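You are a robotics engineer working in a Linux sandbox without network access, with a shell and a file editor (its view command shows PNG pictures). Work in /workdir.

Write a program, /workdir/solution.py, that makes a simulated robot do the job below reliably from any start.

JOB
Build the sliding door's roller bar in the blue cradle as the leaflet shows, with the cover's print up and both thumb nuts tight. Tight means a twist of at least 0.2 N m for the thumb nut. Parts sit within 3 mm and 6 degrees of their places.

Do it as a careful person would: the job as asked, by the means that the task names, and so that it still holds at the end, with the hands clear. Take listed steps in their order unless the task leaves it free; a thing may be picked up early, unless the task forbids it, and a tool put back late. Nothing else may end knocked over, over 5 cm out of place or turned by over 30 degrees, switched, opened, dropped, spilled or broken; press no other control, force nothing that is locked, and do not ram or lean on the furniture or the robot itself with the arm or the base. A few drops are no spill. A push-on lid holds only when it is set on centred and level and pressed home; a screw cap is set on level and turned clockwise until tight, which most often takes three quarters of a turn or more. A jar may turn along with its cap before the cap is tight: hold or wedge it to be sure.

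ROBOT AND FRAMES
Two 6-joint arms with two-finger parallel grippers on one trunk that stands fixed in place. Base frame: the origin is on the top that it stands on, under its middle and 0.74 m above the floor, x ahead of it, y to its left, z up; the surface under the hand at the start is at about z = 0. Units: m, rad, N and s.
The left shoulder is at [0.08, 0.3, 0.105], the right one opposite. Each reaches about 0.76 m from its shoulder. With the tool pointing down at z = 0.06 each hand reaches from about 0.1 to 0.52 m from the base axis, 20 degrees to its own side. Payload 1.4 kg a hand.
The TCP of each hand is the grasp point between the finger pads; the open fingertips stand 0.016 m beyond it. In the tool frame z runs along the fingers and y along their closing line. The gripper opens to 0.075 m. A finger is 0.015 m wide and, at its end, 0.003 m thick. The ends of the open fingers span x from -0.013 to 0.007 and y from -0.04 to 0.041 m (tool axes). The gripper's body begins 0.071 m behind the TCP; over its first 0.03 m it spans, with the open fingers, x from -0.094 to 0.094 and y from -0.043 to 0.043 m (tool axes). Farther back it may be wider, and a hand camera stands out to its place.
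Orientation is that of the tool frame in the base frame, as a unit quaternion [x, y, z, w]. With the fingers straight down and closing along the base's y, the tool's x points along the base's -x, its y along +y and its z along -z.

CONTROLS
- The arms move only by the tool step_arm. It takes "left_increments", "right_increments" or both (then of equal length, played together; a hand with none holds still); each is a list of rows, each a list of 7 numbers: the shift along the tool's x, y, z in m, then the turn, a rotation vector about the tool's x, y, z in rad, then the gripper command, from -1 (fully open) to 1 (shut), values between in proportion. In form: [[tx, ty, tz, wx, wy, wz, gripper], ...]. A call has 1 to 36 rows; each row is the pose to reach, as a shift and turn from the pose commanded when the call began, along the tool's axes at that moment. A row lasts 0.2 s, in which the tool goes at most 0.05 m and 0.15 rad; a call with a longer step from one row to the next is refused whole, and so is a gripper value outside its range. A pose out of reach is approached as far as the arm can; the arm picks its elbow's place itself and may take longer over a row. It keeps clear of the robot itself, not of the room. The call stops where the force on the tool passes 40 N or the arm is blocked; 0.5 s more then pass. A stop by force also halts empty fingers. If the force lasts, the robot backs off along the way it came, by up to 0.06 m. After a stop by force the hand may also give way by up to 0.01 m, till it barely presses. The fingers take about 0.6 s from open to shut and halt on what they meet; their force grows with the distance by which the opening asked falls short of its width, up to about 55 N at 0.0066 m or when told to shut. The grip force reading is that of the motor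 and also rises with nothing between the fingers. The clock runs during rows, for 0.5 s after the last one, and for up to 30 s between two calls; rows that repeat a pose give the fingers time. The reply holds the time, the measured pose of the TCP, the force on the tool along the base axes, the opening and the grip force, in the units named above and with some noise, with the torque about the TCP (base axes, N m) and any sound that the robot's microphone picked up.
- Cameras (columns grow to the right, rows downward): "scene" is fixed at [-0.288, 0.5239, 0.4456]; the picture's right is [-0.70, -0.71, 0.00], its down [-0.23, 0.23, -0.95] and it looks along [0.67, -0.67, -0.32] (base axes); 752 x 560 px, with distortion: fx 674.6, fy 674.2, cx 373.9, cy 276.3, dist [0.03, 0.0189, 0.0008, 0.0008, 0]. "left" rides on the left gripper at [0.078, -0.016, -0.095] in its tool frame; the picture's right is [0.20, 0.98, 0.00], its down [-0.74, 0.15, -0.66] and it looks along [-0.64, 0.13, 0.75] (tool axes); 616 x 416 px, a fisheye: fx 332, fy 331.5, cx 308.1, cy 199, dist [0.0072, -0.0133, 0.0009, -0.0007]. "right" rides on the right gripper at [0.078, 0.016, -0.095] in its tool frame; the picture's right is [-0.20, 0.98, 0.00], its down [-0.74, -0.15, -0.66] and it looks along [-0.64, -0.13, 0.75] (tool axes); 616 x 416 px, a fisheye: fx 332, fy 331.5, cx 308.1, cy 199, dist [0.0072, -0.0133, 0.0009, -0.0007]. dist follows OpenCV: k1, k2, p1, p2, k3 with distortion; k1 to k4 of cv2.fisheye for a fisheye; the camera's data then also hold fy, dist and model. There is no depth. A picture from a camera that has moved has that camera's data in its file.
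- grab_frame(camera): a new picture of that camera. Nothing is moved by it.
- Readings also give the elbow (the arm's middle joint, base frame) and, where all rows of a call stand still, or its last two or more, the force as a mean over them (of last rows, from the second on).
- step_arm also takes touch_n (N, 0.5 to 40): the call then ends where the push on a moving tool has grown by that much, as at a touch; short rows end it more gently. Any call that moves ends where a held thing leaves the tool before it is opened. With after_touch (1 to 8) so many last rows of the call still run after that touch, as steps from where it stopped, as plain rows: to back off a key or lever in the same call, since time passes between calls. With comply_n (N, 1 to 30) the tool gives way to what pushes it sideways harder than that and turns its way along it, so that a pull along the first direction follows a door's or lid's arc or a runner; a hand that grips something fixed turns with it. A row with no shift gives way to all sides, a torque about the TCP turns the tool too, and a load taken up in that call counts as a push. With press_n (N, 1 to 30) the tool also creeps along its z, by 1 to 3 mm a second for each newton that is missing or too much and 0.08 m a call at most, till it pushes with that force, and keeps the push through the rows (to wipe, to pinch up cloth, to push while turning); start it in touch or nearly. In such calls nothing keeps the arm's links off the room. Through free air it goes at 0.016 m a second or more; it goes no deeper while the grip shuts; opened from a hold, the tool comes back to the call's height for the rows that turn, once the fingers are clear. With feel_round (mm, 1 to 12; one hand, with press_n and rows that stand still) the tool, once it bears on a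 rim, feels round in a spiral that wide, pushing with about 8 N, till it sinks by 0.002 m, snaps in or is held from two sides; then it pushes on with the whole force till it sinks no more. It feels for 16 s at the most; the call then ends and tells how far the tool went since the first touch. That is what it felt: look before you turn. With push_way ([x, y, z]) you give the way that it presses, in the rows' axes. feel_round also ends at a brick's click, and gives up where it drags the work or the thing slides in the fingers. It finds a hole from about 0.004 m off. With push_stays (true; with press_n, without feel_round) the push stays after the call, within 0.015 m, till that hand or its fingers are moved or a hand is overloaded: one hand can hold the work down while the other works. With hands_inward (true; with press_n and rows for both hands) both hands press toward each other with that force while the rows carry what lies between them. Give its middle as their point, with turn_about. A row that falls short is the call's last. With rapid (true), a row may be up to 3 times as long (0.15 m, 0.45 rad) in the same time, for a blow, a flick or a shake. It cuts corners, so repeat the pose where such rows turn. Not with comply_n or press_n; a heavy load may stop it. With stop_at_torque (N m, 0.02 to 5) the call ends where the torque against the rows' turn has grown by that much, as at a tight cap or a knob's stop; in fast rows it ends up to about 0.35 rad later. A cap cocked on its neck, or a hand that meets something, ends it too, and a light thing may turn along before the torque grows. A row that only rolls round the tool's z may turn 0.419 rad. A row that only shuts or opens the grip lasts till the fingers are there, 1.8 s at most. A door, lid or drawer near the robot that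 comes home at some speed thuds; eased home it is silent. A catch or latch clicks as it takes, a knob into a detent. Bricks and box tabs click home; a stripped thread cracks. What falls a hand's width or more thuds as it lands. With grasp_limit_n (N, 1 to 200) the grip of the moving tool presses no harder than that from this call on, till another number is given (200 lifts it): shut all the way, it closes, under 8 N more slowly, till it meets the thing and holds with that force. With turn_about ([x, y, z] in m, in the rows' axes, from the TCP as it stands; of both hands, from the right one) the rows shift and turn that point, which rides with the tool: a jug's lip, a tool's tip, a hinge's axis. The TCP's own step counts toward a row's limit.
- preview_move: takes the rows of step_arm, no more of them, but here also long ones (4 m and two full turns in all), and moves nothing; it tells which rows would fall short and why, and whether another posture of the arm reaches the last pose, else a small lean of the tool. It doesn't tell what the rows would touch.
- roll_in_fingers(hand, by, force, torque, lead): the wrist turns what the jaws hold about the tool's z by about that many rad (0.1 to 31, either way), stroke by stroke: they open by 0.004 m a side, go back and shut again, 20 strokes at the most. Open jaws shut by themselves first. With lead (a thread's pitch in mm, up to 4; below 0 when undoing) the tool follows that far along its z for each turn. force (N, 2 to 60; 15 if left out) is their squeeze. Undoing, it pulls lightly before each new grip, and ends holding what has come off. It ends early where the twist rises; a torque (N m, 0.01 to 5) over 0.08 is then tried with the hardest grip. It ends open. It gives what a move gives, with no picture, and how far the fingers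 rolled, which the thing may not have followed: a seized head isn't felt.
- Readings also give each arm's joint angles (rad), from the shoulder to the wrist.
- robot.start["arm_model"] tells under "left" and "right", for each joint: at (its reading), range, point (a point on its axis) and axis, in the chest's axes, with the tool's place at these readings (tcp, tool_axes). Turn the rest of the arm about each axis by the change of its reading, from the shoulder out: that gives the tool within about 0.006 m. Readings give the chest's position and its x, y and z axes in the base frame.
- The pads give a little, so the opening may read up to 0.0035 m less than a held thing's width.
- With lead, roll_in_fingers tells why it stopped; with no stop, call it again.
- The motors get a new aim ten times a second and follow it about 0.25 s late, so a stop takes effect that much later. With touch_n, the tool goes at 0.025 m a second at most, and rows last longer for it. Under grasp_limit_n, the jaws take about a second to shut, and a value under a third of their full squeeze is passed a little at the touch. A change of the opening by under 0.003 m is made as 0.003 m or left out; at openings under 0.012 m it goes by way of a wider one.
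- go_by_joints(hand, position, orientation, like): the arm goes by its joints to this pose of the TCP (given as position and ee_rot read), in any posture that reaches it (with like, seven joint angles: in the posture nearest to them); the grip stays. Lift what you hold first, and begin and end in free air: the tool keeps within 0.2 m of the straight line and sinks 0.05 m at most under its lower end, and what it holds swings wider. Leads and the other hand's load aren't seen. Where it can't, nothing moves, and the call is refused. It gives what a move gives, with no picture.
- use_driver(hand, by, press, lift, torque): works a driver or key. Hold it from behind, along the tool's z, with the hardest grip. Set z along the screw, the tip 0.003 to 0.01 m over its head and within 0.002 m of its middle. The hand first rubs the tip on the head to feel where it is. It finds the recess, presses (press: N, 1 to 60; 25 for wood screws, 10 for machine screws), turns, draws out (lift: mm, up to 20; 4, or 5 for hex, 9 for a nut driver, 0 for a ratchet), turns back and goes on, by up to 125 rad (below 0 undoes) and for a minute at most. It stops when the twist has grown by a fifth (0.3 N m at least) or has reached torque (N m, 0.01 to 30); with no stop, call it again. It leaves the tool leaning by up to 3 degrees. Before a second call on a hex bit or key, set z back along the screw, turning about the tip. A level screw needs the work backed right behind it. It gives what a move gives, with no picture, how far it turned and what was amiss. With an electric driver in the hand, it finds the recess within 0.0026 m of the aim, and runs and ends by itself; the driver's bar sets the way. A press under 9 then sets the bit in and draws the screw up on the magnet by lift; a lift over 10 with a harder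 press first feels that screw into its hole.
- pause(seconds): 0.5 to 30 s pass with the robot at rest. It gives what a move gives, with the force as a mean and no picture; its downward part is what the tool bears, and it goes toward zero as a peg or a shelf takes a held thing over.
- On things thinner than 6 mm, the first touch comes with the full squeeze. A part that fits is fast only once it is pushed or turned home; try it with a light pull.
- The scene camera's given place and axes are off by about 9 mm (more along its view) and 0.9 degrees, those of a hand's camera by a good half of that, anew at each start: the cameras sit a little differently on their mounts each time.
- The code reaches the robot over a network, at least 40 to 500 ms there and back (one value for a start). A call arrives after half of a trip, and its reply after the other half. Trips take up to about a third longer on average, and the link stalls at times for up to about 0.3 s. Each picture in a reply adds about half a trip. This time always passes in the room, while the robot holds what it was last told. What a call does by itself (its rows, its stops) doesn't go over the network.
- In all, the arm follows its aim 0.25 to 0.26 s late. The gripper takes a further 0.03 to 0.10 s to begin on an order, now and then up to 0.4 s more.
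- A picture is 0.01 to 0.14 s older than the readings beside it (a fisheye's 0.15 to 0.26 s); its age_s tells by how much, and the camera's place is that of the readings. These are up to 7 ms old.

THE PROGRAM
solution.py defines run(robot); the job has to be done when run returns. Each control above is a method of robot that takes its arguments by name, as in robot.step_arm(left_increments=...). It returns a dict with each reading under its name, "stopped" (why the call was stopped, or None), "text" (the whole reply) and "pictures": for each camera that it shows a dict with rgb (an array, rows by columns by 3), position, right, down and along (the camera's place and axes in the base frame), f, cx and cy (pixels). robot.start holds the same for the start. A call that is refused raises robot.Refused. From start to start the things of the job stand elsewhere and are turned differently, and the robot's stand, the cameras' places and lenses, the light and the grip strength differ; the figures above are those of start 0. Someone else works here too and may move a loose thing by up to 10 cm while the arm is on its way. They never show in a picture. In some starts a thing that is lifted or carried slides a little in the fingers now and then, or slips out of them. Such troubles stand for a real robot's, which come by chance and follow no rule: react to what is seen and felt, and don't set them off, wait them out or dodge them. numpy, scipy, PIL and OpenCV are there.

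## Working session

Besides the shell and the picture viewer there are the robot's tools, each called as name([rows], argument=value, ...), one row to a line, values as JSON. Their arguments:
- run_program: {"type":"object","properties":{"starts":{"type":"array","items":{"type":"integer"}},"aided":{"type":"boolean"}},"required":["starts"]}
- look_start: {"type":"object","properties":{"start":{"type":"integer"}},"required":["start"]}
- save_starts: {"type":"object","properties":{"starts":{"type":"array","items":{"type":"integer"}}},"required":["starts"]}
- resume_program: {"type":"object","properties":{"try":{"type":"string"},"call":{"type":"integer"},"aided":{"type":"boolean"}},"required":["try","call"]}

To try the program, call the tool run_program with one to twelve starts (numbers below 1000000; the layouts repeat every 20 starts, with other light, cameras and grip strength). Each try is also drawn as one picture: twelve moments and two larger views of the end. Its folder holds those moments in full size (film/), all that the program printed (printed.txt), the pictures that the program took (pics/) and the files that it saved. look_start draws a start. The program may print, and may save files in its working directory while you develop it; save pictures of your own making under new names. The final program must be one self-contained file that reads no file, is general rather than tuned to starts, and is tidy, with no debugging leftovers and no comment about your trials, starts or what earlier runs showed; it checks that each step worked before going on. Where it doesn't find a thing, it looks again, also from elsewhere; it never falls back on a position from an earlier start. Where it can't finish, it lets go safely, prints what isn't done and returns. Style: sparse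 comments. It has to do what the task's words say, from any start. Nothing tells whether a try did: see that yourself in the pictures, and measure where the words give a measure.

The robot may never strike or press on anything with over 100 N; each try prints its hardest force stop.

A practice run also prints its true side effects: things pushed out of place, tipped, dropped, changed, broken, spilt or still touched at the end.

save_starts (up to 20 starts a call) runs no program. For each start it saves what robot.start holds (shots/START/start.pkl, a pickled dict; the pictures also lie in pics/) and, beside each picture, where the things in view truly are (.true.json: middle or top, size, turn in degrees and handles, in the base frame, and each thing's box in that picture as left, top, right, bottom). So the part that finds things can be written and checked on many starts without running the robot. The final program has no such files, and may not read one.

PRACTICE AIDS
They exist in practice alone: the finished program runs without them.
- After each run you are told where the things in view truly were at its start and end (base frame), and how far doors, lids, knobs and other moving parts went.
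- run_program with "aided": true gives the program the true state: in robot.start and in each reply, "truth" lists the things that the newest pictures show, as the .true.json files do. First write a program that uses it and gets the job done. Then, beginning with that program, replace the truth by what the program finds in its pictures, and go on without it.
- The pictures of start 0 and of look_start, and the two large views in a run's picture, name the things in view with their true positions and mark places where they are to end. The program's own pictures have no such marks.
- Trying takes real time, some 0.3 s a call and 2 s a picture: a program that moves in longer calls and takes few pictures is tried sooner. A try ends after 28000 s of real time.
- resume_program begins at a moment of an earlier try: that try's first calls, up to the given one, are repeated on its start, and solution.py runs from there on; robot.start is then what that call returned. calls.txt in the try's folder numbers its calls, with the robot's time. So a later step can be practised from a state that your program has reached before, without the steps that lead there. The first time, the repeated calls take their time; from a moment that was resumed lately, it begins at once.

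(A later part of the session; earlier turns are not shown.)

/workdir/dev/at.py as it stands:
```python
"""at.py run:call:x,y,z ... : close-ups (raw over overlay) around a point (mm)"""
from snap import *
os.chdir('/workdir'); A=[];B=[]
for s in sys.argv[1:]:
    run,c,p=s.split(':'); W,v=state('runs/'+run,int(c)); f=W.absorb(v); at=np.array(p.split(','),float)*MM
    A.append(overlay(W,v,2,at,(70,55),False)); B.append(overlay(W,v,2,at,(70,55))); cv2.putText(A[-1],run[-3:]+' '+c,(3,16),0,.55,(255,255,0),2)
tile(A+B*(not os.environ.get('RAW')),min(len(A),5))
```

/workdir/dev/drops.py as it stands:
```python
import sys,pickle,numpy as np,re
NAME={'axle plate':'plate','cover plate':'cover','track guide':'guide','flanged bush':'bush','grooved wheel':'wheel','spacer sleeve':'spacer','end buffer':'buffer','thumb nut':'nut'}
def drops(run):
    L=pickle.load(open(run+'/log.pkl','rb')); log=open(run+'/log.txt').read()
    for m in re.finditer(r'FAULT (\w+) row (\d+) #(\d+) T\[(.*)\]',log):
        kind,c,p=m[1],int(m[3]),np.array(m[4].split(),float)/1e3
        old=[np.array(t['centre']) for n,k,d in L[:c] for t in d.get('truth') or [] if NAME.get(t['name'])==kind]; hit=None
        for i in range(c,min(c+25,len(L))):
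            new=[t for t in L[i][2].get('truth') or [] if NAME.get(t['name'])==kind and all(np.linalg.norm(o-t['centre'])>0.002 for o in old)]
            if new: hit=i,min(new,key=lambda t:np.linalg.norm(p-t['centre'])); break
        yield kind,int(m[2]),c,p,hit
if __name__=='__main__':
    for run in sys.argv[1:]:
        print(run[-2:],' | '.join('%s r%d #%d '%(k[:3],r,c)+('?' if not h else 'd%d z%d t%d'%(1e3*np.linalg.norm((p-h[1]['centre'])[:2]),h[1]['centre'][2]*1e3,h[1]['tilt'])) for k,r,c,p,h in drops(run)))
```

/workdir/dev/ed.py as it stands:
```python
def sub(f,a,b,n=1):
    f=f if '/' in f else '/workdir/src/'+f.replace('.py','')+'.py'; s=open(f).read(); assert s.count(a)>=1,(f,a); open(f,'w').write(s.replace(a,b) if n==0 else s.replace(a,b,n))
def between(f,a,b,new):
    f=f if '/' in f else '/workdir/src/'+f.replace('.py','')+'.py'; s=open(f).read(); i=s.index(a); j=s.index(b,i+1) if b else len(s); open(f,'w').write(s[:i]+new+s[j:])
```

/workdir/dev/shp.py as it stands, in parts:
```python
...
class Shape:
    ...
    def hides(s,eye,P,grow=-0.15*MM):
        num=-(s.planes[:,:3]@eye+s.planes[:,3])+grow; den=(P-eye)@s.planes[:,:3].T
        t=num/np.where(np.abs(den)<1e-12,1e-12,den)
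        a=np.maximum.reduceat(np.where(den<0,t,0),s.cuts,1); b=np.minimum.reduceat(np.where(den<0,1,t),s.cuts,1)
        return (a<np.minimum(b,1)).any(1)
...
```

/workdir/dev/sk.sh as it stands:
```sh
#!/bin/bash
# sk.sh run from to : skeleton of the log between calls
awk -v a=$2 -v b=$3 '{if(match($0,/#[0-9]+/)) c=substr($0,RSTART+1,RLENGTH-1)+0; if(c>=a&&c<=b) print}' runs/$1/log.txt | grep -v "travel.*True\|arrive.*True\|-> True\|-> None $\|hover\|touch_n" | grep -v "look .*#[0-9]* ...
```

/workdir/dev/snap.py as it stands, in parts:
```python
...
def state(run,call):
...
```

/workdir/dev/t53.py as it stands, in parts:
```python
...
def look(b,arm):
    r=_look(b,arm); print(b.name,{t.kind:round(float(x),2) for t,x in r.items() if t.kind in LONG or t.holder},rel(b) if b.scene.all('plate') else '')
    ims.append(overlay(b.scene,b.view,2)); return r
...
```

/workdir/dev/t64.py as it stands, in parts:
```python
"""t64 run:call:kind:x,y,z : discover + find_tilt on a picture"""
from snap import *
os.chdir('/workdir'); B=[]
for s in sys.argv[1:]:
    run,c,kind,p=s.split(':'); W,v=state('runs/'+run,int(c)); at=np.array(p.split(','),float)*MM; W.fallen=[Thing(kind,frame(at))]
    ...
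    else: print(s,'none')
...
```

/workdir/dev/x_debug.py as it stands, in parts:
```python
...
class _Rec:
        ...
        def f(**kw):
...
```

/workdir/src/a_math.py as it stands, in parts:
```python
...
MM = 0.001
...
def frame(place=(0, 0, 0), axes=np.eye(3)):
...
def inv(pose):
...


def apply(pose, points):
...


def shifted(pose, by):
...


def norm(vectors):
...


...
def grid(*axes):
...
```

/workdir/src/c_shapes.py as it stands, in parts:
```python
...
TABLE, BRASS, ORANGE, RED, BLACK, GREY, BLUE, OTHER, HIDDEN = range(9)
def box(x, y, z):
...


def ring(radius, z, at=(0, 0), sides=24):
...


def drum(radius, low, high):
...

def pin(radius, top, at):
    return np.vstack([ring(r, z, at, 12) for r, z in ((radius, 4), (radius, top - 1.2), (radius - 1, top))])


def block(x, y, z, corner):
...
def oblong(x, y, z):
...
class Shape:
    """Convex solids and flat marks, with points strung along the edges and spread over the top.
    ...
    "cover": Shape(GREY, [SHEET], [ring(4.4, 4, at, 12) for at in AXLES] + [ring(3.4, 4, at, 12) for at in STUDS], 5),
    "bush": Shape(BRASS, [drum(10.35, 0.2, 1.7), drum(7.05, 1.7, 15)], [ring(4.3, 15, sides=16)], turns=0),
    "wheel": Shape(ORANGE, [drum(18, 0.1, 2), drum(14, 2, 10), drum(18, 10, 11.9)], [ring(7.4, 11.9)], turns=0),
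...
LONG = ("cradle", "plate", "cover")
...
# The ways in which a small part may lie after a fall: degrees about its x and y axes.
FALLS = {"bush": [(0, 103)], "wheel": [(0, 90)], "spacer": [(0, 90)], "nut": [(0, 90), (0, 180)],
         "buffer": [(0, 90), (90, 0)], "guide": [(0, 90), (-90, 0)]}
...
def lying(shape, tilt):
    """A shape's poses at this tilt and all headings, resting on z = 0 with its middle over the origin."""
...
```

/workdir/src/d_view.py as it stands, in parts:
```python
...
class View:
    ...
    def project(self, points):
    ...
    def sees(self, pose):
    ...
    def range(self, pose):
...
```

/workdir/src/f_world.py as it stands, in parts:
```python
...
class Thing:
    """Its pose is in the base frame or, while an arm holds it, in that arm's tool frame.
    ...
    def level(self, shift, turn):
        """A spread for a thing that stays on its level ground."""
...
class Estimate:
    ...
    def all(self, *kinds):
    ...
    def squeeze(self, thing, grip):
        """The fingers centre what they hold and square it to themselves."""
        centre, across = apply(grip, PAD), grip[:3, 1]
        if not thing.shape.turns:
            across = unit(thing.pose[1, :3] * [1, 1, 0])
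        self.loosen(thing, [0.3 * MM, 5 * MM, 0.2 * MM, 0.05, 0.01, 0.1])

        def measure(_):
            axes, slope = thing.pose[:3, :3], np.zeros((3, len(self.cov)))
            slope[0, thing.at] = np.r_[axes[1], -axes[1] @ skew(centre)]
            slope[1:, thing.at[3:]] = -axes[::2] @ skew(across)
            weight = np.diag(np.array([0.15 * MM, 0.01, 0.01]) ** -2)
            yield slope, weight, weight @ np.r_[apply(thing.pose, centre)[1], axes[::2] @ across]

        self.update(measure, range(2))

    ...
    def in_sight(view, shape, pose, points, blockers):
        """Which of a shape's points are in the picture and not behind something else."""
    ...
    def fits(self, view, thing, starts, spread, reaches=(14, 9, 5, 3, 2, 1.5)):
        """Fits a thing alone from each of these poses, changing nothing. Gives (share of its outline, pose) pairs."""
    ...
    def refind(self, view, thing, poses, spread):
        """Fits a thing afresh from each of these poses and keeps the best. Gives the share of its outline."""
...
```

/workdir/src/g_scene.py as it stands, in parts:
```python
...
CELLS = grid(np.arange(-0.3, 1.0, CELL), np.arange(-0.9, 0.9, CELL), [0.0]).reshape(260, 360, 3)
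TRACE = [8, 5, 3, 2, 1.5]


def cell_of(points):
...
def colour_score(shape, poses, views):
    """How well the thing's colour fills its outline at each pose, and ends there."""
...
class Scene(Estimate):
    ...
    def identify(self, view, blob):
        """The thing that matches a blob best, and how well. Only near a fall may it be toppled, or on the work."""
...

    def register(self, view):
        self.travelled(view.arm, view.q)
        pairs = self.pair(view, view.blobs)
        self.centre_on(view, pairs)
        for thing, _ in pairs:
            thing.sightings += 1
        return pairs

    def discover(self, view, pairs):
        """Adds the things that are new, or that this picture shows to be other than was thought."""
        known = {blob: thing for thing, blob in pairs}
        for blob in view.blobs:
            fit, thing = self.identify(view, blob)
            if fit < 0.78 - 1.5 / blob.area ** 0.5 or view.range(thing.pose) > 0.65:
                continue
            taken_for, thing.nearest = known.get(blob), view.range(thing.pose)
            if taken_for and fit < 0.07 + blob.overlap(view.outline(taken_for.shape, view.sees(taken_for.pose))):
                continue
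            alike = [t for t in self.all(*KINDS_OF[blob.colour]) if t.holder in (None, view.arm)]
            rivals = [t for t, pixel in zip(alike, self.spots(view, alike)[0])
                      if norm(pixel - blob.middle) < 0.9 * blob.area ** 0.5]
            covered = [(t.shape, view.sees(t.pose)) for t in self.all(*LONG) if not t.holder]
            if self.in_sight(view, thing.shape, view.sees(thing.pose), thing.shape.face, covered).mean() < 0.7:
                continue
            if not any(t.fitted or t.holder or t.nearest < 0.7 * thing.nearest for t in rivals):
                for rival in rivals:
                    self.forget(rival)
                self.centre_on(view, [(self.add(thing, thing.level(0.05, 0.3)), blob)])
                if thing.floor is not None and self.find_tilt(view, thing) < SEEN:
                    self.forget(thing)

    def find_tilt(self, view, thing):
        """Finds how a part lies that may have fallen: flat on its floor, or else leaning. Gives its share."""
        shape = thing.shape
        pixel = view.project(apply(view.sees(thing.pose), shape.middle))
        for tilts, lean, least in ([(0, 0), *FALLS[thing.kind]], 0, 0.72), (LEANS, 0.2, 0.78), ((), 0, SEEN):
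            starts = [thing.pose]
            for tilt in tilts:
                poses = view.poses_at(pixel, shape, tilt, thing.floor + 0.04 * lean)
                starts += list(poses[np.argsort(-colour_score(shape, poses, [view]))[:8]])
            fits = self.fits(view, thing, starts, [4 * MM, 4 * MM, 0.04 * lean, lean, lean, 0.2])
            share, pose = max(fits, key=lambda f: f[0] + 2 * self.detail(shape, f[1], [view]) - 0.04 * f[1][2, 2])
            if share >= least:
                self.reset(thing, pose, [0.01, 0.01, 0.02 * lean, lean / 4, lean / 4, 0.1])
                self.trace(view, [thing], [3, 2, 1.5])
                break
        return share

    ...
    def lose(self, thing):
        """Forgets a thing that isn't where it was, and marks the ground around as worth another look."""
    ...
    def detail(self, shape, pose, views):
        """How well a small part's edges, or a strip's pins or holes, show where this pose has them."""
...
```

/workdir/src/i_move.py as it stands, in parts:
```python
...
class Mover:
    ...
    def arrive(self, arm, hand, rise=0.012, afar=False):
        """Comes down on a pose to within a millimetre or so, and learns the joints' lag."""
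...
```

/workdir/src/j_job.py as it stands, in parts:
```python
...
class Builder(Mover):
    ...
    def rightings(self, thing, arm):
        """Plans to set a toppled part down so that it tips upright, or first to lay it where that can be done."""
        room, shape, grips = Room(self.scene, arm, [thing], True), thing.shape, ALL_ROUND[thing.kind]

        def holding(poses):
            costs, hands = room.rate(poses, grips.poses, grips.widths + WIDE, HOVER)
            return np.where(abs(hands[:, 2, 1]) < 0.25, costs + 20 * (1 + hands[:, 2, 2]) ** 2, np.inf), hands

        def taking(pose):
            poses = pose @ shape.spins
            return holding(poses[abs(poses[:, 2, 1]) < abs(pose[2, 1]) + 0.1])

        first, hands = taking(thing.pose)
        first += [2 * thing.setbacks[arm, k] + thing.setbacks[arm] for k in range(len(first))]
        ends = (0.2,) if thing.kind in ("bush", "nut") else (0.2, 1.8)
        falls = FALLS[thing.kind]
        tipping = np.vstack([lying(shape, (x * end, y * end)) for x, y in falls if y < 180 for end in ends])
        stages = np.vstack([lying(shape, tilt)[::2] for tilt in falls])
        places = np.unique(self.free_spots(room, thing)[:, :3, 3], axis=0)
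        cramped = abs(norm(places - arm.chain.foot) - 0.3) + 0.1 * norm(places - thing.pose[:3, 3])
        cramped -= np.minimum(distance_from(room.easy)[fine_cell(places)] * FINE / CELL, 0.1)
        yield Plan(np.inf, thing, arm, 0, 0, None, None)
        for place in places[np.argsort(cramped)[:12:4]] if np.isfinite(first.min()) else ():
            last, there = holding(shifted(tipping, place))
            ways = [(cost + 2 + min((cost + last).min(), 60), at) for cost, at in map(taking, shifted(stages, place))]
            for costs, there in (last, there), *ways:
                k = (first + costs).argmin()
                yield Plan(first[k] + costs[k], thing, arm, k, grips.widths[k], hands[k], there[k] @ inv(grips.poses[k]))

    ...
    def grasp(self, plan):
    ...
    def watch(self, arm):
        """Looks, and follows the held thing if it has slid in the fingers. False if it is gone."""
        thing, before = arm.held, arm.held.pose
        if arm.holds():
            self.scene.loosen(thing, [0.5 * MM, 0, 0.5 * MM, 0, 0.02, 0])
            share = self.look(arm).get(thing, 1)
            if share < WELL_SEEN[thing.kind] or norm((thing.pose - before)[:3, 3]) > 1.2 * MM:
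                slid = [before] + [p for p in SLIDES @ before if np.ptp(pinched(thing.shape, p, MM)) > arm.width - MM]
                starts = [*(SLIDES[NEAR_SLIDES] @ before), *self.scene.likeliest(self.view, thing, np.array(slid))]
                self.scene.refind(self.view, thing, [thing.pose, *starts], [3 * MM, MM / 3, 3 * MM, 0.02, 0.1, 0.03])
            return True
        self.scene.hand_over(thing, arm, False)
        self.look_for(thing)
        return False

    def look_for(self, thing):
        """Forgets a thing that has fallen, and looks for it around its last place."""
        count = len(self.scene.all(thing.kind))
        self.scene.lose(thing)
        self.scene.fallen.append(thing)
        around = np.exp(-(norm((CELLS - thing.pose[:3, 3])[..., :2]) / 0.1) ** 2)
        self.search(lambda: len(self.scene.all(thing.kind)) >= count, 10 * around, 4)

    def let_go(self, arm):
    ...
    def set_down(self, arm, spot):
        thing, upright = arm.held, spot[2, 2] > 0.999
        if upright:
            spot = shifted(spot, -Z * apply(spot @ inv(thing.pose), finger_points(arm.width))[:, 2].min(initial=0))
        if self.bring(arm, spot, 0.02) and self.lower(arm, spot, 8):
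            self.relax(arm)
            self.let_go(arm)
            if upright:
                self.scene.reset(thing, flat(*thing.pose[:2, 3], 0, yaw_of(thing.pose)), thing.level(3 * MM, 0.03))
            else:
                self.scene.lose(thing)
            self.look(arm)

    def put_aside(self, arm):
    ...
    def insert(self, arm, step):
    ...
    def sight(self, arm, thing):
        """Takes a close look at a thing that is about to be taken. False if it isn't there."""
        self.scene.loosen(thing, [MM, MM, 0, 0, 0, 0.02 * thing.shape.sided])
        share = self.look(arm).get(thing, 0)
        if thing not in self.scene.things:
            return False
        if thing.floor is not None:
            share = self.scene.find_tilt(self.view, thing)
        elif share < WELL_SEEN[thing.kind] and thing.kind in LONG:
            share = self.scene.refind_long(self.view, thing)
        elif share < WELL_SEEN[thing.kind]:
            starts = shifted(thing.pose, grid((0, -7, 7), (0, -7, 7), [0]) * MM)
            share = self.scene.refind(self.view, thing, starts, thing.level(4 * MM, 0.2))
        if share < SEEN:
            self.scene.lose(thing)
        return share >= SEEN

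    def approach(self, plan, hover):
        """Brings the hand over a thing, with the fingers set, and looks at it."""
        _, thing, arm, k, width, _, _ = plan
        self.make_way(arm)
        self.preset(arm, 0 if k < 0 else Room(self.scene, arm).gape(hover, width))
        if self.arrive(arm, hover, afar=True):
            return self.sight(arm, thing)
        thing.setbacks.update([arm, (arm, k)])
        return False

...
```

```bash
cd /workdir; python3 dev/fl.py runs/042_* ; python3 dev/drops.py runs/042_* | sed 's/| [a-z]* r[0-9]* #[0-9]* d[0-9]* z[678] t0 //g; s/| \(whe\|buf\|gui\|spa\) r[0-9]* #[0-9]* d[0-9]* z[678] t180 //g'; grep -c Traceback runs/042_*/log.txt
```

```text
223 #73-244 bush 478s g F#83 INF g g g FAILED 
223 #278-309 bush 84s INF g F#287 t0 ok  
223 #354-515 wheel 385s g F#361 g g g BAD FAILED 
223 #612-666 spacer 155s g F#623 g g ok  
223 #666-721 spacer 185s t90>18 F#674 INF t90>18 t0 ok  
223 #867-900 nut 94s t0 F#874 t28>18 slip t0 ok  
226 #104-155 bush 136s g F#115 g g ok  
226 #155-342 bush 374s t103>102 t103>102 t103>102 t103>102 BAD FAILED 
226 #342-429 bush 228s t103>102 t103>20 x t103>20 t0 ok  
226 #524-565 wheel 112s BAD FAILED 
226 #565-613 spacer 123s g F#573 g g ok  
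226 #613-737 spacer 386s t90>90 t90>90 t90>161 t90>161 BAD FAILED 
226 #883-906 nut 56s INF t0 F#895 t0 ok  
231 #183-286 bush 375s BAD FAILED 
231 #409-550 spacer 366s g F#417 t90>90 t90>90 BAD FAILED 
231 #610-667 buffer 157s g F#617 g g ok  
231 #772-852 nut 239s t0 F#779 t180>89 x t180>89 t90>18 t0 ok  
234 #95-141 bush 120s g F#104 t103>102 g ok  
234 #171-244 bush 169s t0 F#179 t0 g ok  
234 #244-353 bush 371s BAD FAILED 
234 #446-498 wheel 102s g F#453 t0 BAD g ok  
234 #564-675 guide 256s g F#576 t90>18 t90>18 t0 ok  
234 #675-732 buffer 138s g F#683 g g ok  
234 #822-922 nut 364s g F#829 BAD FAILED 
236 #36-101 plate 178s g g BAD g ok  
236 #101-280 bush 446s g F#109 g g g ok FAILED 
236 #280-380 bush 217s g F#289 g g ok  
236 #380-575 bush 469s g F#389 t103>102 t103>102 t103>102 BAD FAILED 
236 #575-677 bush 302s t103>102 F#582 t103>102 t103>102 t103>20 x t103>20 t0 ok  
236 #677-737 wheel 165s g F#684 t0 g ok  
236 #808-853 wheel 113s t0 F#815 t31>18 t0 ok  
236 #853-890 spacer 93s g F#861 INF g ok  
236 #929-979 guide 129s g F#937 t0 g ok  
236 #979-1034 buffer 141s g F#989 g g ok  
236 #1034-1097 buffer 376s t90>90 F#1044 BAD FAILED 
236 #1144-1175 nut 85s g F#1151 t168>179 slip t0 ok  
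239 #148-313 bush 366s t0 F#155 t103>102 t103>102 t103>102 t103>102 BAD FAILED 
239 #376-414 wheel 100s rake g F#391 t0 ok  
239 #445-480 spacer 82s g F#454 INF t0 ok  
239 #480-538 spacer 170s t90>18 F#495 t90>18 t0 ok  
239 #606-669 buffer 379s g F#615 INF BAD FAILED 
23 bus r14 #83 d83 z36 t180 | bus r11 #254 d94 z36 t0 | spa r14 #623 d340 z7 t90 | spa r2 #674 d56 z7 t90 | nut r16 #874 d34 z62 t25
26 bus r5 #81 d126 z8 t103 | bus r18 #115 d212 z8 t103 | whe r13 #496 d700 z-154 t93 | spa r11 #573 d153 z7 t90 | buf r2 #774 d139 z11 t90 | nut r12 #895 d113 z54 t0
31 bus r16 #74 d16 z36 t0 | bus r6 #108 d197 z38 t1 | whe r12 #293 ? | whe r18 #323 ? | whe r17 #353 ? | whe r8 #385 ? | spa r16 #417 ? | spa r14 #558 ? | gui r17 #588 ? | buf r11 #617 ? | buf r6 #675 ? | nut r3 #750 ? | nut r5 #779 ?
34 bus r18 #104 d35 z36 t180 | bus r2 #148 ? | bus r2 #179 ? | whe r16 #360 ? | whe r12 #393 ? | whe r15 #422 ? | whe r16 #453 ? | spa r11 #507 ? | spa r8 #538 ? | gui r15 #576 ? | buf r8 #683 ? | buf r15 #748 ? | nut r15 #800 ? | nut r11 #829 ?
36 bus r16 #109 d34 z36 t0 | bus r16 #289 d30 z36 t103 | bus r10 #389 d110 z8 t103 | bus r11 #582 ? | whe r17 #684 ? | whe r8 #744 ? | whe r10 #780 ? | whe r12 #815 ? | spa r18 #861 ? | spa r14 #905 ? | gui r11 #937 ? | buf r13 #989 ? | buf r5 #1044 ? | nut r10 #1122 ? | nut r6 #1151 ?
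39 bus r5 #68 d51 z8 t0 | bus r17 #126 d28 z36 t0 | bus r15 #155 d65 z8 t103 | whe r10 #320 d169 z11 t18 | spa r16 #454 d241 z7 t90 | spa r4 #495 d22 z7 t90 | buf r15 #615 d200 z11 t90 | nut r16 #714 ? | nut r2 #744 d12 z7 t0
runs/042_start223/log.txt:0
runs/042_start226/log.txt:0
runs/042_start231/log.txt:0
runs/042_start234/log.txt:0
runs/042_start236/log.txt:0
runs/042_start239/log.txt:0
```

```bash
cd /workdir; cat > dev/s2.sh <<'EOF'
#!/bin/bash
# s2.sh run "start from to"...
r=$1; shift
for a in "$@"; do set -- $a; echo "== $a"; W=${W:-150} N=99 dev/sk.sh ${r}_start$1 $2 $3 | grep -v "dropped\|-> False\|step_arm\|\] insert\|\] set_down" | sed 's/ lean 0//; s/plan [a-z]*@\[[^]]*\] -> //; s/\] grasp.*/] grasp/' | head -${N:-20}; done
EOF
chmod +x dev/s2.sh; N=26 dev/s2.sh 042 "226 160 250" ; N=14 dev/s2.sh 042 "231 186 286" "234 829 922" "239 615 669"
```

```text
== 226 160 250
 refind bush(held) -> 0.667 
 slipped [-13.7 0.1 -13.8 2.2 -28.2 -1.6]
 [428 #164] put_aside R
 refind bush(held) -> 0.714 
 slipped [ 5. -0.4 -4.2 0.4 -5.3 -0.4]
 refind bush(held) -> 0 
 slipped [-2.5 -0.1 -3.7 -0.1 16. -0.1]
 refind bush(held) -> 0 
 slipped [-0.5 -0.1 -4.3 -0.1 -0. -0.1]
 down [ 23.8 -27. -7.9 0.5 -0.1 0. ]
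 (6.22 bush[259 -25 11]t103 R 88 0.0148 T[264 -34 20] T[118 3 11]) pitch 10 lean 13 width 14 to tilt 102
 look R #213 new ['bush[255 -58 11]t103']
 (6.55 bush[255 -58 11]t103 R 89 0.0148 T[251 -67 20] T[143 -22 11]) pitch 5 lean 13 width 14 to tilt 102
 (6.51 bush[255 -58 11]t103 R 89 0.0148 T[251 -67 20] T[143 -22 11]) pitch 5 lean 13 width 14 to tilt 102
 [485 #215] grasp
 -> bush(held) width 15.0
 refind bush(held) -> 0.172 
 down [ 0.9 2.6 -2.4 -0.3 0.3 0. ]
 look R #228 new ['bush[144 -10 11]t103']
 (7.15 bush[259 -25 11]t103 R 88 0.0148 T[264 -34 20] T[218 3 11]) pitch 10 lean 13 width 14 to tilt 102
 (6.71 bush[259 -25 11]t103 R 88 0.0148 T[264 -34 20] T[220 6 11]) pitch 10 lean 13 width 14 to tilt 102
 [532 #231] grasp
 -> bush(held) width 15.0
 refind bush(held) -> 0.2 
 [543 #236] put_aside R
 refind bush(held) -> 0.208 
== 231 186 286
 look R #186 gone ['bush[318 215 6]t35']
 look R #188 new ['bush[313 213 11]t103']
 (7.04 bush[313 213 11]t103 L 161 0.0142 T[324 228 17] T[100 3 3]) pitch -38 width 14 to tilt 20
 look L #192 new ['bush[315 215 15]t15'] gone ['bush[312 211 11]t103']
 (7 bush[315 215 15]t15 L 6 0.014 T[318 219 37] T[125 -50 0]) pitch 1 lean -11 width 14
 look L #194 new ['bush[319 214 6]t35'] gone ['bush[313 215 14]t15']
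 (1.58 bush[319 214 6]t35 L 176 0.0142 T[308 216 26] T[299 123 3]) pitch 24 lean 9 width 14 to tilt 20
 look L #196 new ['bush[321 215 11]t103'] gone ['bush[319 214 6]t35']
 (6.62 bush[321 215 11]t103 L 188 0.0208 T[309 216 20] T[298 118 11]) pitch 8 width 20 to tilt 102
 look L #200 new ['bush[318 215 8]t55']
 (2.91 bush[318 215 8]t55 L 178 0.0142 T[303 216 25] T[148 24 3]) pitch 35 width 14 to tilt 20
 look L #205 new ['bush[318 215 8]t55']
 (2.92 bush[318 215 8]t55 L 178 0.0142 T[302 215 25] T[148 24 3]) pitch 35 width 14 to tilt 20
 look L #210 new ['bush[318 215 8]t55']
== 234 829 922
 FAULT nut row 11 #829 T[286 -61 90]
 look R #833 new ['nut[ 409 -190 14]t180']
 (10.6 nut[ 409 -190 14]t180 R 207 0.0261 T[ 401 -190 16] T[179 -56 13]) pitch 45 width 26 to tilt 89
 look R #838 new ['nut[ 410 -190 14]t180']
 (10.6 nut[ 410 -190 14]t180 R 207 0.0261 T[ 402 -190 16] T[179 -56 13]) pitch 45 width 26 to tilt 89
 look R #843 new ['nut[ 409 -190 14]t180']
 (10.6 nut[ 409 -190 14]t180 R 207 0.0261 T[ 401 -190 16] T[179 -56 13]) pitch 45 width 26 to tilt 89
 look R #848 new ['nut[ 409 -190 14]t180']
 (10.6 nut[ 409 -190 14]t180 R 207 0.0261 T[ 401 -190 16] T[179 -56 13]) pitch 45 width 26 to tilt 89
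 look R #853 new ['nut[ 405 -190 0]t0']
 (4.2 nut[ 405 -190 0]t0 R 5 0.026 T[ 405 -190 20] None) pitch 0 width 26
 (10.6 nut[ 409 -190 14]t180 R 207 0.0261 T[ 401 -190 16] T[179 -56 13]) pitch 45 width 26 to tilt 89
 look R #860 new ['nut[ 409 -190 14]t180']
 (10.6 nut[ 409 -190 14]t180 R 207 0.0261 T[ 401 -190 16] T[179 -56 13]) pitch 45 width 26 to tilt 89
== 239 615 669
 FAULT buffer row 15 #615 T[435 -44 90]
 look L #621 new ['buffer[258 63 11]t90']
 (inf buffer[778 150 0] L 0 0.038 T[778 158 19] None) pitch -44 width 38
 (2.48 buffer[258 63 11]t90 L 155 0.038 T[259 62 21] T[252 76 18]) pitch 35 width 38 to tilt 161
 (3.06 buffer[266 50 11]t90 R 156 0.038 T[265 52 22] T[148 -49 18]) pitch 30 width 38 to tilt 161
 look R #628 gone ['spacer[129 118 7]t90']
 (2.58 buffer[257 63 11]t90 L 155 0.038 T[258 62 21] T[252 76 18]) pitch 35 width 38 to tilt 161
 (3.06 buffer[266 50 11]t90 R 156 0.038 T[265 52 22] T[148 -49 18]) pitch 30 width 38 to tilt 161
 (2.63 buffer[258 63 11]t90 L 155 0.038 T[258 62 21] T[198 24 18]) pitch 35 width 38 to tilt 161
 (3.06 buffer[266 50 11]t90 R 156 0.038 T[265 52 22] T[148 -49 18]) pitch 30 width 38 to tilt 161
 (2.63 buffer[258 63 11]t90 L 155 0.038 T[258 62 21] T[198 24 18]) pitch 35 width 38 to tilt 161
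 (3.06 buffer[266 50 11]t90 R 156 0.038 T[265 52 22] T[148 -49 18]) pitch 30 width 38 to tilt 161
 (2.63 buffer[258 63 11]t90 L 155 0.038 T[259 62 21] T[198 24 18]) pitch 35 width 38 to tilt 161
 (3.06 buffer[266 50 11]t90 R 156 0.038 T[265 52 22] T[148 -49 18]) pitch 30 width 38 to tilt 161
```

```bash
cd /workdir; grep "look.*#83[4-7]\|look.*#84[0-2]" runs/042_start234/log.txt | cut -c1-130;  grep "look.*#6[23][0-9]" runs/042_start239/log.txt | cut -c1-130; grep "look.*#19[0-9]\|look.*#20[0-5]" runs/042_start231/log.txt | cut -c1-120
```

```text
  look R -> {cover:0.88 plate:0.87} #836 jump [ 0.3 -0.7  0.4  0.1  0.1  0.2]
  look R -> {cover:0.92 plate:0.66} #841 jump [ 0.7  0.2 -0.  -0.1  0.1 -0.1]
    look L -> {buffer:1.00 buffer:0.80 plate:0.81} #621 jump [ 0.2  0.5  0.1 -0.2  0.  -0.3] new ['buffer[258  63  11]t90']
  look L -> {buffer:1.00 buffer:0.83 wheel:0.80} #624 jump [ 0.1 -0.1  0.2  0.1 -0.   0.1]
  look R -> {buffer:1.00 spacer:0.00} #628 jump [ 0.3 -0.2  0.1  0.   0.   0. ] gone ['spacer[129 118   7]t90']
  look L -> {buffer:1.00 buffer:0.92 wheel:0.80} #632 jump [-0.  -0.  -0.1  0.  -0.  -0. ]
  look R -> {buffer:1.00} #636 jump [-0.  -0.1 -0.1  0.   0.  -0. ]
  look L -> {bush:1.00} #192 jump [-0.7 -0.4 -0.1  0.1 -0.1  0.1] new ['bush[315 215  15]t15'] gone ['bush[312 211  11]t
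  look L -> {bush:0.79 buffer:1.00 spacer:1.00} #194 jump [ 0.8 -0.1 -0.1  0.   0.2 -0. ] new ['bush[319 214   6]t35'] g
  look L -> {bush:0.70 buffer:1.00 bush:0.78} #196 jump [ 0.1 -0.3  0.3  0.1 -0.   0. ] new ['bush[321 215  11]t103'] go
  look L -> {bush:0.44 buffer:1.00 cradle:0.90} #198 jump [ 0.2 -0.2 -0.   0.   0.1  0.1]
  look L -> {bush:1.00 buffer:1.00 spacer:1.00} #200 jump [-0.   0.6  0.  -0.2  0.  -0.2] new ['bush[318 215   8]t55']
  look L -> {bush:0.21 buffer:1.00 cradle:0.89} #203 jump [-0.3 -0.4 -0.   0.1 -0.1  0.1]
  look L -> {bush:1.00 buffer:1.00 spacer:1.00} #205 jump [ 0.5  0.2  0.1 -0.   0.2 -0.1] new ['bush[318 215   8]t55']
```

```bash
cd /workdir; cd dev; OMP_NUM_THREADS=1 python3 at.py 042_start231:192:318,215,8 042_start231:198:318,215,8 042_start234:836:409,-190,7 042_start239:624:258,63,11 042_start239:628:262,56,11
```

```text
(no output)
```

View /tmp/m.png

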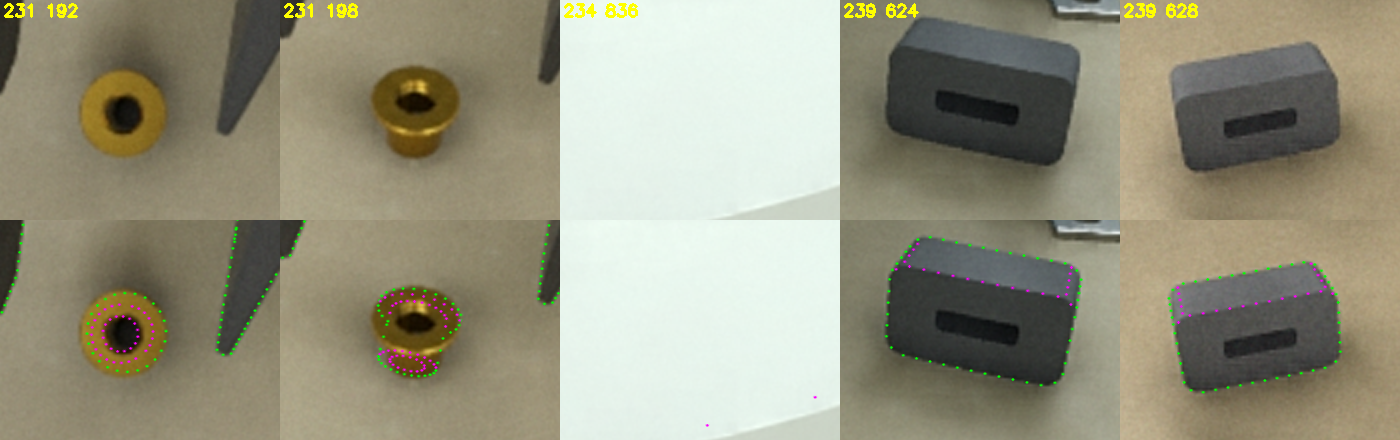

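```bash
cd /workdir; python3 - <<'EOF'
import sys; sys.path.insert(0,'dev')
from ed import *
between('c_shapes','    "bush": Shape(','LONG = ','''    "bush": Shape(BRASS, [drum(10.35, 0.2, 1.7), drum(7.05, 1.7, 15)], bore(4.3, 0.2, 15), turns=0),
    "wheel": Shape(ORANGE, [drum(18, 0.1, 2), drum(14, 2, 10), drum(18, 10, 11.9)], bore(7.4, 0.1, 11.9, 24), turns=0),
    "spacer": Shape(BLACK, [drum(6.85, 0.4, 15.6)], bore(3.4, 0.4, 15.6), turns=0),
    "nut": Shape(BRASS, [drum(6, 0, 4), drum(13, 4, 14)], bore(3.3, 0, 14), turns=0),
    "buffer": Shape(GREY, [block(11, 19, (0, 15), 2.5)], [oblong((-2.4, 2.4), (-8.4, 8.4), z) for z in (0, 15)],
                    turns=2),
    "guide": Shape(RED, [block(16, 13, (0, 15), 2), box((-11, 11), (-31, -13), (5.5, 9.5))],
                   [oblong((-8.4, 8.4), (-2.4, 2.4), z) for z in (0, 15)]),
}
''')
sub('c_shapes','def pin(','''def bore(radius, low, high, sides=16):
    return [ring(radius, z, sides=sides) for z in (low, high)]


def pin(''')
sub('c_shapes','"bush": [(0, 103)],','"bush": [(0, 103), (0, 180)],')
sub('f_world','''        if not thing.shape.turns:
            across =''','''        if not thing.shape.turns and abs(across[2]) < 0.7:
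            across =''')
sub('j_job','''        ends = (0.2,) if thing.kind in ("bush", "nut") else (0.2, 1.8)''','''        ends = (-0.2, 0.2) if thing.kind in ("bush", "nut") else (-1.8, -0.2, 0.2, 1.8)''')
sub('j_job','''lying(shape, (x * end, y * end)) for x, y''','''lying(shape, (x * end, y * end))[::2] for x, y''')
sub('g_scene','''            share, pose = max(fits, key=lambda f: f[0] + 2 * self.detail(shape, f[1], [view]) - 0.04 * f[1][2, 2])
''','''            scores = [share + 2 * self.detail(shape, pose, [view]) - 0.04 * pose[2, 2] for share, pose in fits]
            share, pose = fits[np.argmax(scores) if max(scores) > scores[0] + 0.1 else 0]
''')
sub('j_job','''        self.look_for(thing)
''','''        self.look_for(arm, thing)
''')
sub('j_job','''    def look_for(self, thing):''','''    def look_for(self, arm, thing):''')
sub('j_job','''        self.scene.fallen.append(thing)
''','''        self.scene.fallen.append(thing)
        self.look(arm)
''')
sub('j_job','''thing.level(3 * MM, 0.03))
            else:
                self.scene.lose(thing)
            self.look(arm)
''','''thing.level(3 * MM, 0.03))
                self.look(arm)
            else:
                self.look_for(arm, thing)
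''')
sub('j_job','''            self.let_go(arm)
            self.scene.lose(thing)
''','''            self.let_go(arm)
            self.look_for(arm, thing)
''')
sub('j_job','''        if thing not in self.scene.things:
            return False
        if thing.floor''','''        if thing not in self.scene.things or thing.floor is not None and self.scene.hides(self.view, thing):
            return False
        if thing.floor''')
sub('j_job','''        if self.arrive(arm, hover, afar=True):
            return self.sight(arm, thing)
''','''        if self.arrive(arm, hover, afar=True) and self.sight(arm, thing):
            return True
''')
sub('g_scene','''            covered = [(t.shape, view.sees(t.pose)) for t in self.all(*LONG) if not t.holder]
            if self.in_sight(view, thing.shape, view.sees(thing.pose), thing.shape.face, covered).mean() < 0.7:
                continue
''','')
sub('g_scene','''            if fit < 0.78 - 1.5 / blob.area ** 0.5 or view.range(thing.pose) > 0.65:''','''            if fit < 0.78 - 1.5 / blob.area ** 0.5 or view.range(thing.pose) > 0.65 or self.hides(view, thing):''')
sub('g_scene','''    def register(''','''    def hides(self, view, thing):
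        """Whether the long things, or the picture's edge, would hide too much of a part that lies so."""
        covers = [(t.shape, view.sees(t.pose)) for t in self.all(*LONG) if not t.holder]
        shown = self.in_sight(view, thing.shape, view.sees(thing.pose), thing.shape.face, covers)
        return shown.mean() < (0.3 if thing.floor else 0.7)

    def register(''')
EOF
N=14 dev/s2.sh 042 "236 109 280" "236 1044 1097" "231 417 480"; cd dev; OMP_NUM_THREADS=1 python3 t64.py 042_start231:188:bush:318,215,8 042_start231:192:bush:318,215,8 042_start231:198:bush:318,215,8 041_start225:140:bush:326,-86,39 042_start239:624:buffer:258,63,11 042_start239:628:buffer:258,63,11 042_start234:833:nut:409,-190,7 042_start234:853:nut:409,-190,7
```

```text
== 236 109 280
 FAULT bush row 16 #109 T[342 -71 67]
 look R #113 new ['bush[310 -49 39]t103']
 (6.54 bush[310 -49 39]t103 R 15 0.0148 T[302 -42 48] T[231 -54 11]) pitch 15 lean -13 width 14 to tilt 102
 (1.57 bush[335 195 0] L 6 0.014 T[334 195 22] None) pitch 10 width 14
 (1.37 bush[335 195 0] L 6 0.014 T[334 195 22] None) pitch 10 width 14
 [317 #120] grasp
 -> bush(held) width 12.3
 down [ 1.6 -1. 13.8 0.2 -1.3 0. ]
 pressed [-0.1 -1.3 13.6 -0.4 -1.7 -0. ]
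 down [ 0.8 -0.3 13.4 -0.1 -1.1 -0. ]
 pressed [ 0.4 -0.6 13.2 -0.3 -1.1 -0. ]
 down [-1. -0.1 19.1 0. -1.1 -0. ]
 down [ 1.3 -0.9 13.1 -0. -1.5 -0. ]
 pressed [ 1.5 -1.1 12.9 -0.1 -1.8 -0. ]
== 236 1044 1097
 FAULT buffer row 5 #1044 T[90 8 40]
 look R #1048 new ['buffer[164 0 11]t90'] gone ['spacer[200 3 0]']
 (3.03 buffer[164 0 11]t90 R 155 0.038 T[164 0 21] T[173 -48 18]) pitch 35 width 38 to tilt 161
 look R #1051 new ['bush[ 68 113 0]'] gone ['bush[ 68 115 11]t103']
 (2.63 buffer[151 9 11]t90 L 155 0.038 T[152 9 21] T[173 49 18]) pitch 35 width 38 to tilt 161
 (3.1 buffer[164 -1 11]t90 R 155 0.038 T[163 0 21] T[173 -48 18]) pitch 35 width 38 to tilt 161
 (2.63 buffer[152 9 11]t90 L 155 0.038 T[152 8 21] T[173 49 18]) pitch 35 width 38 to tilt 161
 (3.1 buffer[164 -1 11]t90 R 155 0.038 T[163 0 21] T[173 -48 18]) pitch 35 width 38 to tilt 161
 (2.63 buffer[151 9 11]t90 L 155 0.038 T[152 8 21] T[173 49 18]) pitch 35 width 38 to tilt 161
 (3.1 buffer[164 -1 11]t90 R 155 0.038 T[163 0 21] T[173 -48 18]) pitch 35 width 38 to tilt 161
 (2.63 buffer[151 9 11]t90 L 155 0.038 T[152 8 21] T[173 49 18]) pitch 35 width 38 to tilt 161
 (3.1 buffer[164 -1 11]t90 R 155 0.038 T[163 0 21] T[173 -48 18]) pitch 35 width 38 to tilt 161
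 (2.63 buffer[151 9 11]t90 L 155 0.038 T[152 8 21] T[173 49 18]) pitch 35 width 38 to tilt 161
[2961 #1093] inspect buffer@[142 0]
== 231 417 480
 FAULT spacer row 16 #417 T[ 368 -120 75]
 look R #431 new ['spacer[ 76 -115 7]t90']
 (8.4 spacer[ 76 -115 7]t90 R 88 0.0152 T[ 80 -122 19] T[118 3 7]) pitch 10 width 15 to tilt 90
 (8.17 spacer[ 76 -115 7]t90 R 88 0.0152 T[ 80 -122 19] T[143 -22 7]) pitch 10 width 15 to tilt 90
 [1260 #434] grasp
 -> spacer(held) width 15.7
 refind spacer(held) -> 0.1 
 [1274 #439] put_aside R
 refind spacer(held) -> 0.05 
 refind spacer(held) -> 0.0909 
 refind spacer(held) -> 0.0909 
 refind spacer(held) -> 0.0909 
 refind spacer(held) -> 0.0909 
 refind spacer(held) -> 0.0909 
042_start231:188:bush:318,215,8 from t180 share 1.00 [315. 216.  15.] t180
042_start231:192:bush:318,215,8 from t180 share 1.00 [315. 215.  15.] t180
042_start231:198:bush:318,215,8 from t180 share 1.00 [315. 215.  15.] t180
041_start225:140:bush:326,-86,39 from t20 share 0.88 [332. -83.  31.] t20
042_start239:624:buffer:258,63,11 from t90 share 1.00 [258.  63.  11.] t90
042_start239:628:buffer:258,63,11 from t90 share 1.00 [265.  50.  11.] t90
042_start234:833:nut:409,-190,7 from t180 share 1.00 [ 409. -190.   14.] t180
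042_start234:853:nut:409,-190,7 from t0 share 1.00 [ 405. -190.    0.] t0
```

```bash
cd /workdir; grep "look.*#11[3-8]" runs/042_start236/log.txt | cut -c1-100; grep "look.*#\(8[4-9]\|9[0-2]\) " runs/042_start223/log.txt | cut -c1-140;  grep "look.*#\(29[0-9]\) " runs/042_start236/log.txt | cut -c1-140
```

```text
    look R -> {plate:0.92 cradle:0.99 buffer:1.00} #113 jump [ 0.1 -0.1 -0.2  0.1 -0.   0.1] new ['b
  look R -> {bush:0.48 plate:0.96 cradle:0.50} #116 jump [ 0.2  0.2  0.4 -0.   0.1 -0.2]
    look R -> {nut:1.00 cover:0.99 plate:0.85} #1135 jump [-0.2 -0.4 -0.3  0.1 -0.1 -0. ] slid [-0. 
    look R -> {nut:1.00 cover:0.99 plate:0.81} #1137 jump [-0.  -0.   0.1 -0.   0.   0. ] slid [-0.2
    look R -> {nut:1.00 cover:0.98 plate:0.77} #1140 jump [ 0.4  0.5  0.1 -0.1  0.1 -0.1] slid [-0. 
    look R -> {cover:1.00 plate:0.94 cradle:0.26} #1144 jump [ 0.2 -0.6 -0.   0.1  0.   0.1]
  look R -> {nut:0.97 cradle:1.00 cover:1.00} #1146 jump [-0.2  0.2  0.1 -0.  -0.1 -0.1]
    look R -> {cover:0.98 plate:0.80 cradle:0.18} #1155 jump [-0.2  0.1 -0.1 -0.  -0.1  0. ] new ['n
  look R -> {nut:0.47} #1158 jump [ 0.  -0.7 -0.   0.1  0.  -0. ]
  look R -> {nut:1.00} #1160 jump [ 0.5  0.5  0.1 -0.1  0.1 -0. ] new ['bush[ 684 -376    0]']
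    look R -> {cover:0.97 plate:0.80 cradle:0.38} #1168 jump [-0.1  0.3  0.1 -0.1  0.  -0. ] new ['n
  look R -> {nut:0.97 cover:0.89 cradle:1.00} #1171 jump [ 0.6 -0.4 -0.5  0.1 -0.   0.1]
    look R -> {nut:1.00 cover:0.99 plate:0.82} #1177 jump [0.4 0.1 0.  0.  0.1 0. ] slid [ 0.3 -0.  
    look R -> {nut:1.00 cover:0.99 plate:0.67} #1179 jump [-0.2  0.3  0.  -0.  -0.  -0.1] slid [-0. 
    look R -> {nut:1.00 cover:1.00 plate:0.79} #1182 jump [-0.2 -0.5 -0.2  0.  -0.1  0.2] slid [ 0. 
    look R -> {cover:0.99 plate:0.97 cradle:0.55} #1186 jump [-0.4  0.6  0.1 -0.1 -0.1 -0.2]
    look R -> {plate:0.86 cradle:1.00 buffer:0.94} #87 jump [ 0.1  0.  -0.   0.   0.   0. ] new ['bush[365  90   0]t0', 'bush[351 -49  39]t1
  look R -> {bush:1.00 cradle:1.00} #91 jump [ 0.3  0.4  1.4 -0.2 -0.  -0.1]
    look R -> {plate:0.89 cradle:0.95 buffer:1.00} #293 jump [ 0.1  0.2 -0.2 -0.   0.   0.1]
    look R -> {buffer:1.00 plate:0.90 cradle:0.97} #295 jump [ 0.4  0.2  0.1 -0.1  0.1  0. ]
    look R -> {buffer:1.00 wheel:1.00 plate:0.86} #297 jump [-0.8  0.2  0.  -0.  -0.2 -0.3]
    look R -> {buffer:1.00 wheel:1.00 plate:0.90} #299 jump [-0.1 -0.3 -0.1  0.1 -0.1  0.3]
```

```bash
cd /workdir/dev; OMP_NUM_THREADS=1 python3 t64.py 042_start236:113:bush:315,-45,39 042_start236:116:bush:315,-45,39 042_start223:87:bush:340,-45,36 042_start236:293:bush:320,-105,36 042_start236:295:bush:320,-105,36
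```

```text
042_start236:113:bush:315,-45,39 from t103 share 0.97 [312. -39.  28.] t0
042_start236:116:bush:315,-45,39 from t103 share 0.35 [310. -49.  39.] t103
042_start223:87:bush:340,-45,36 from t180 share 1.00 [345. -51.  43.] t180
042_start236:293:bush:320,-105,36 none
042_start236:295:bush:320,-105,36 none
```

View /tmp/m.png

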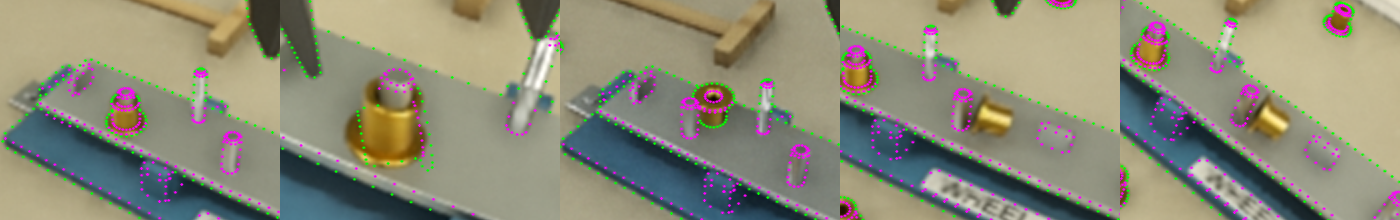

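```bash
cd /workdir; python3 - <<'EOF'
import sys; sys.path.insert(0,'dev')
from ed import *
sub('g_scene','''                starts += list(poses[np.argsort(-colour_score(shape, poses, [view]))[:8]])''','''                poses = np.vstack([shifted(pose, NEARBY) for pose in poses])
                starts += list(poses[np.argsort(-colour_score(shape, poses, [view]))[:3 + len(poses) // 30]])''')
sub('g_scene','TRACE = [8, 5, 3, 2, 1.5]\n','TRACE = [8, 5, 3, 2, 1.5]\nNEARBY = grid((0, -7, 7), (0, -7, 7), [0]) * MM\n')
sub('j_job','''            starts = shifted(thing.pose, grid((0, -7, 7), (0, -7, 7), [0]) * MM)
            share = self.scene.refind(self.view, thing, starts, thing.level(4 * MM, 0.2))''','''            share = self.scene.refind(self.view, thing, shifted(thing.pose, NEARBY), thing.level(4 * MM, 0.2))''')
EOF
sed -n 118,168p src/d_view.py; cat > /tmp/t.py <<'EOF'
import sys; sys.path.insert(0,'/workdir/dev')
from snap import *
os.chdir('/workdir')
for c in (293,295,297,299):
    W,v=state('runs/042_start236',c); at=np.array([320,-112,36])*MM; W.fallen=[Thing('bush',frame(at))]; px=v.project(apply(inv(v.pose),at))
    for b in v.blobs:
        if norm(b.middle-px)<30: f,t=W.identify(v,b); print(c,b.colour,b.area,b.bare,f,t and (t.kind,t.pose[2,2],t.floor),0.78-1.5/b.area**.5)
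EOF
OMP_NUM_THREADS=1 python3 /tmp/t.py
```

```text
        return self.tones()[row, column][~self.hidden()[row, column]]

    def classify(self):
        """Sorts the pixels by colour, taking the table's colour as the reference."""
        tone, hidden = self.tones(), self.hidden()
        light, red, blue = np.moveaxis(tone - self.arm.table.astype(np.float32), -1, 0)
        hue, strength = np.degrees(np.arctan2(-blue, red)), np.hypot(red, blue)
        self.colours = np.select(
            [hidden, (strength > 0.42) & (hue > 65) & (hue < 100), (strength > 0.3) & (hue > 20) & (hue < 63),
             (strength > 0.4) & (abs(hue) < 20), (red < -0.3) & (blue > 0.2), (light < -0.75) & (strength < 0.36),
             (blue - red > 0.11) & (strength < 0.4), strength < 0.13],
            [HIDDEN, BRASS, ORANGE, RED, BLUE, BLACK, GREY, TABLE], OTHER).astype(np.uint8)
        self.colours[:2] = self.colours[-2:] = self.colours[:, :2] = self.colours[:, -2:] = HIDDEN
        # Shadows change brightness only, so brightness counts less in finding edges.
        shade = unit(np.exp([self.arm.table[1], 0, self.arm.table[2]]))
        self.mix = (np.eye(3) - 0.7 * np.outer(shade, shade)).astype(np.float32)
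        self.blobs = self.find_blobs()

    def patches(self, colour):
        mask = (self.colours == colour) | (self.colours == BLACK) & (colour == GREY)
        mask = cv2.morphologyEx(mask.astype(np.uint8), cv2.MORPH_OPEN, np.ones((3, 3)))
        return cv2.findContours(mask, cv2.RETR_EXTERNAL, cv2.CHAIN_APPROX_NONE)[0]

    def find_blobs(self):
        found = []
        for colour in (BRASS, ORANGE, RED, BLACK, GREY):
            for contour in self.patches(colour):
                if not 30 < cv2.contourArea(cv2.convexHull(contour)) < min(20000, 1.5 * cv2.contourArea(contour)):
                    continue
                edge = contour[:, 0]
                outward = unit(edge - edge.mean(0))
                column, row = np.clip(edge + 3 * outward + 0.5, 0, self.corner).astype(int).T
                around = self.colours[row, column]
                if (around == HIDDEN).mean() < 0.03:
                    found.append(Blob(colour, [edge + 0.7 * outward], (around == TABLE).mean()))
        return found

    def find_edges(self, image, pixels, normals, reach):
        """How far along each normal the best edge lies, and its contrast."""
        steps = np.arange(-np.ceil(reach) - 2.5, np.ceil(reach) + 2.6, 0.5)
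        profile = 0
        for aside in (-1.5, -0.5, 0.5, 1.5):
            line = pixels[:, None] + normals[:, None] * steps[:, None] + (normals[:, ::-1] * [aside, -aside])[:, None]
            profile += cv2.remap(image, line.astype(np.float32), None, cv2.INTER_LINEAR, None, cv2.BORDER_REPLICATE)
        rise = 2 * (profile[:, 3:-1] - profile[:, 1:-3]) + profile[:, 4:] - profile[:, :-4]
        rise, steps = norm(rise @ self.mix) / 16, steps[3:-3]
        before, here, after = rise[:, :-2], rise[:, 1:-1], rise[:, 2:]
        merit = ((here >= before) & (here > after)) * np.sqrt(here) * np.exp(-0.5 * (steps / reach) ** 2)
        best = np.arange(len(pixels)), merit.argmax(1)
        fine = 0.25 * (before - after)[best] / np.minimum((before - 2 * here + after)[best], -1e-6)
        return steps[best[1]] + np.clip(fine, -0.5, 0.5), here[best] * (merit[best] > 0)
293 1 50.528816890273 0.3333333333333333 0.21646451119188828 ('bush', np.float64(0.5735764363510462), np.float64(0.02814820725314501)) 0.568980935056133
293 1 122.77641573042958 0.5 0.40163661581137305 ('bush', np.float64(0.5735764363510462), np.float64(0.02814820725314501)) 0.6446264606489417
295 1 107.42121573215583 0.48484848484848486 0.4066622118275977 ('bush', np.float64(-0.2249510543438651), np.float64(0.028142599423100108)) 0.635274110497264
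297 1 95.8193876056571 0.6 0.42027777777777775 ('bush', np.float64(-0.2249510543438651), np.float64(0.02813911290901441)) 0.6267626744611884
299 1 154.27301393176776 0.6097560975609756 0.5572946859903382 ('bush', np.float64(-0.2249510543438651), np.float64(0.028132947126195875)) 0.6592335564405493
```

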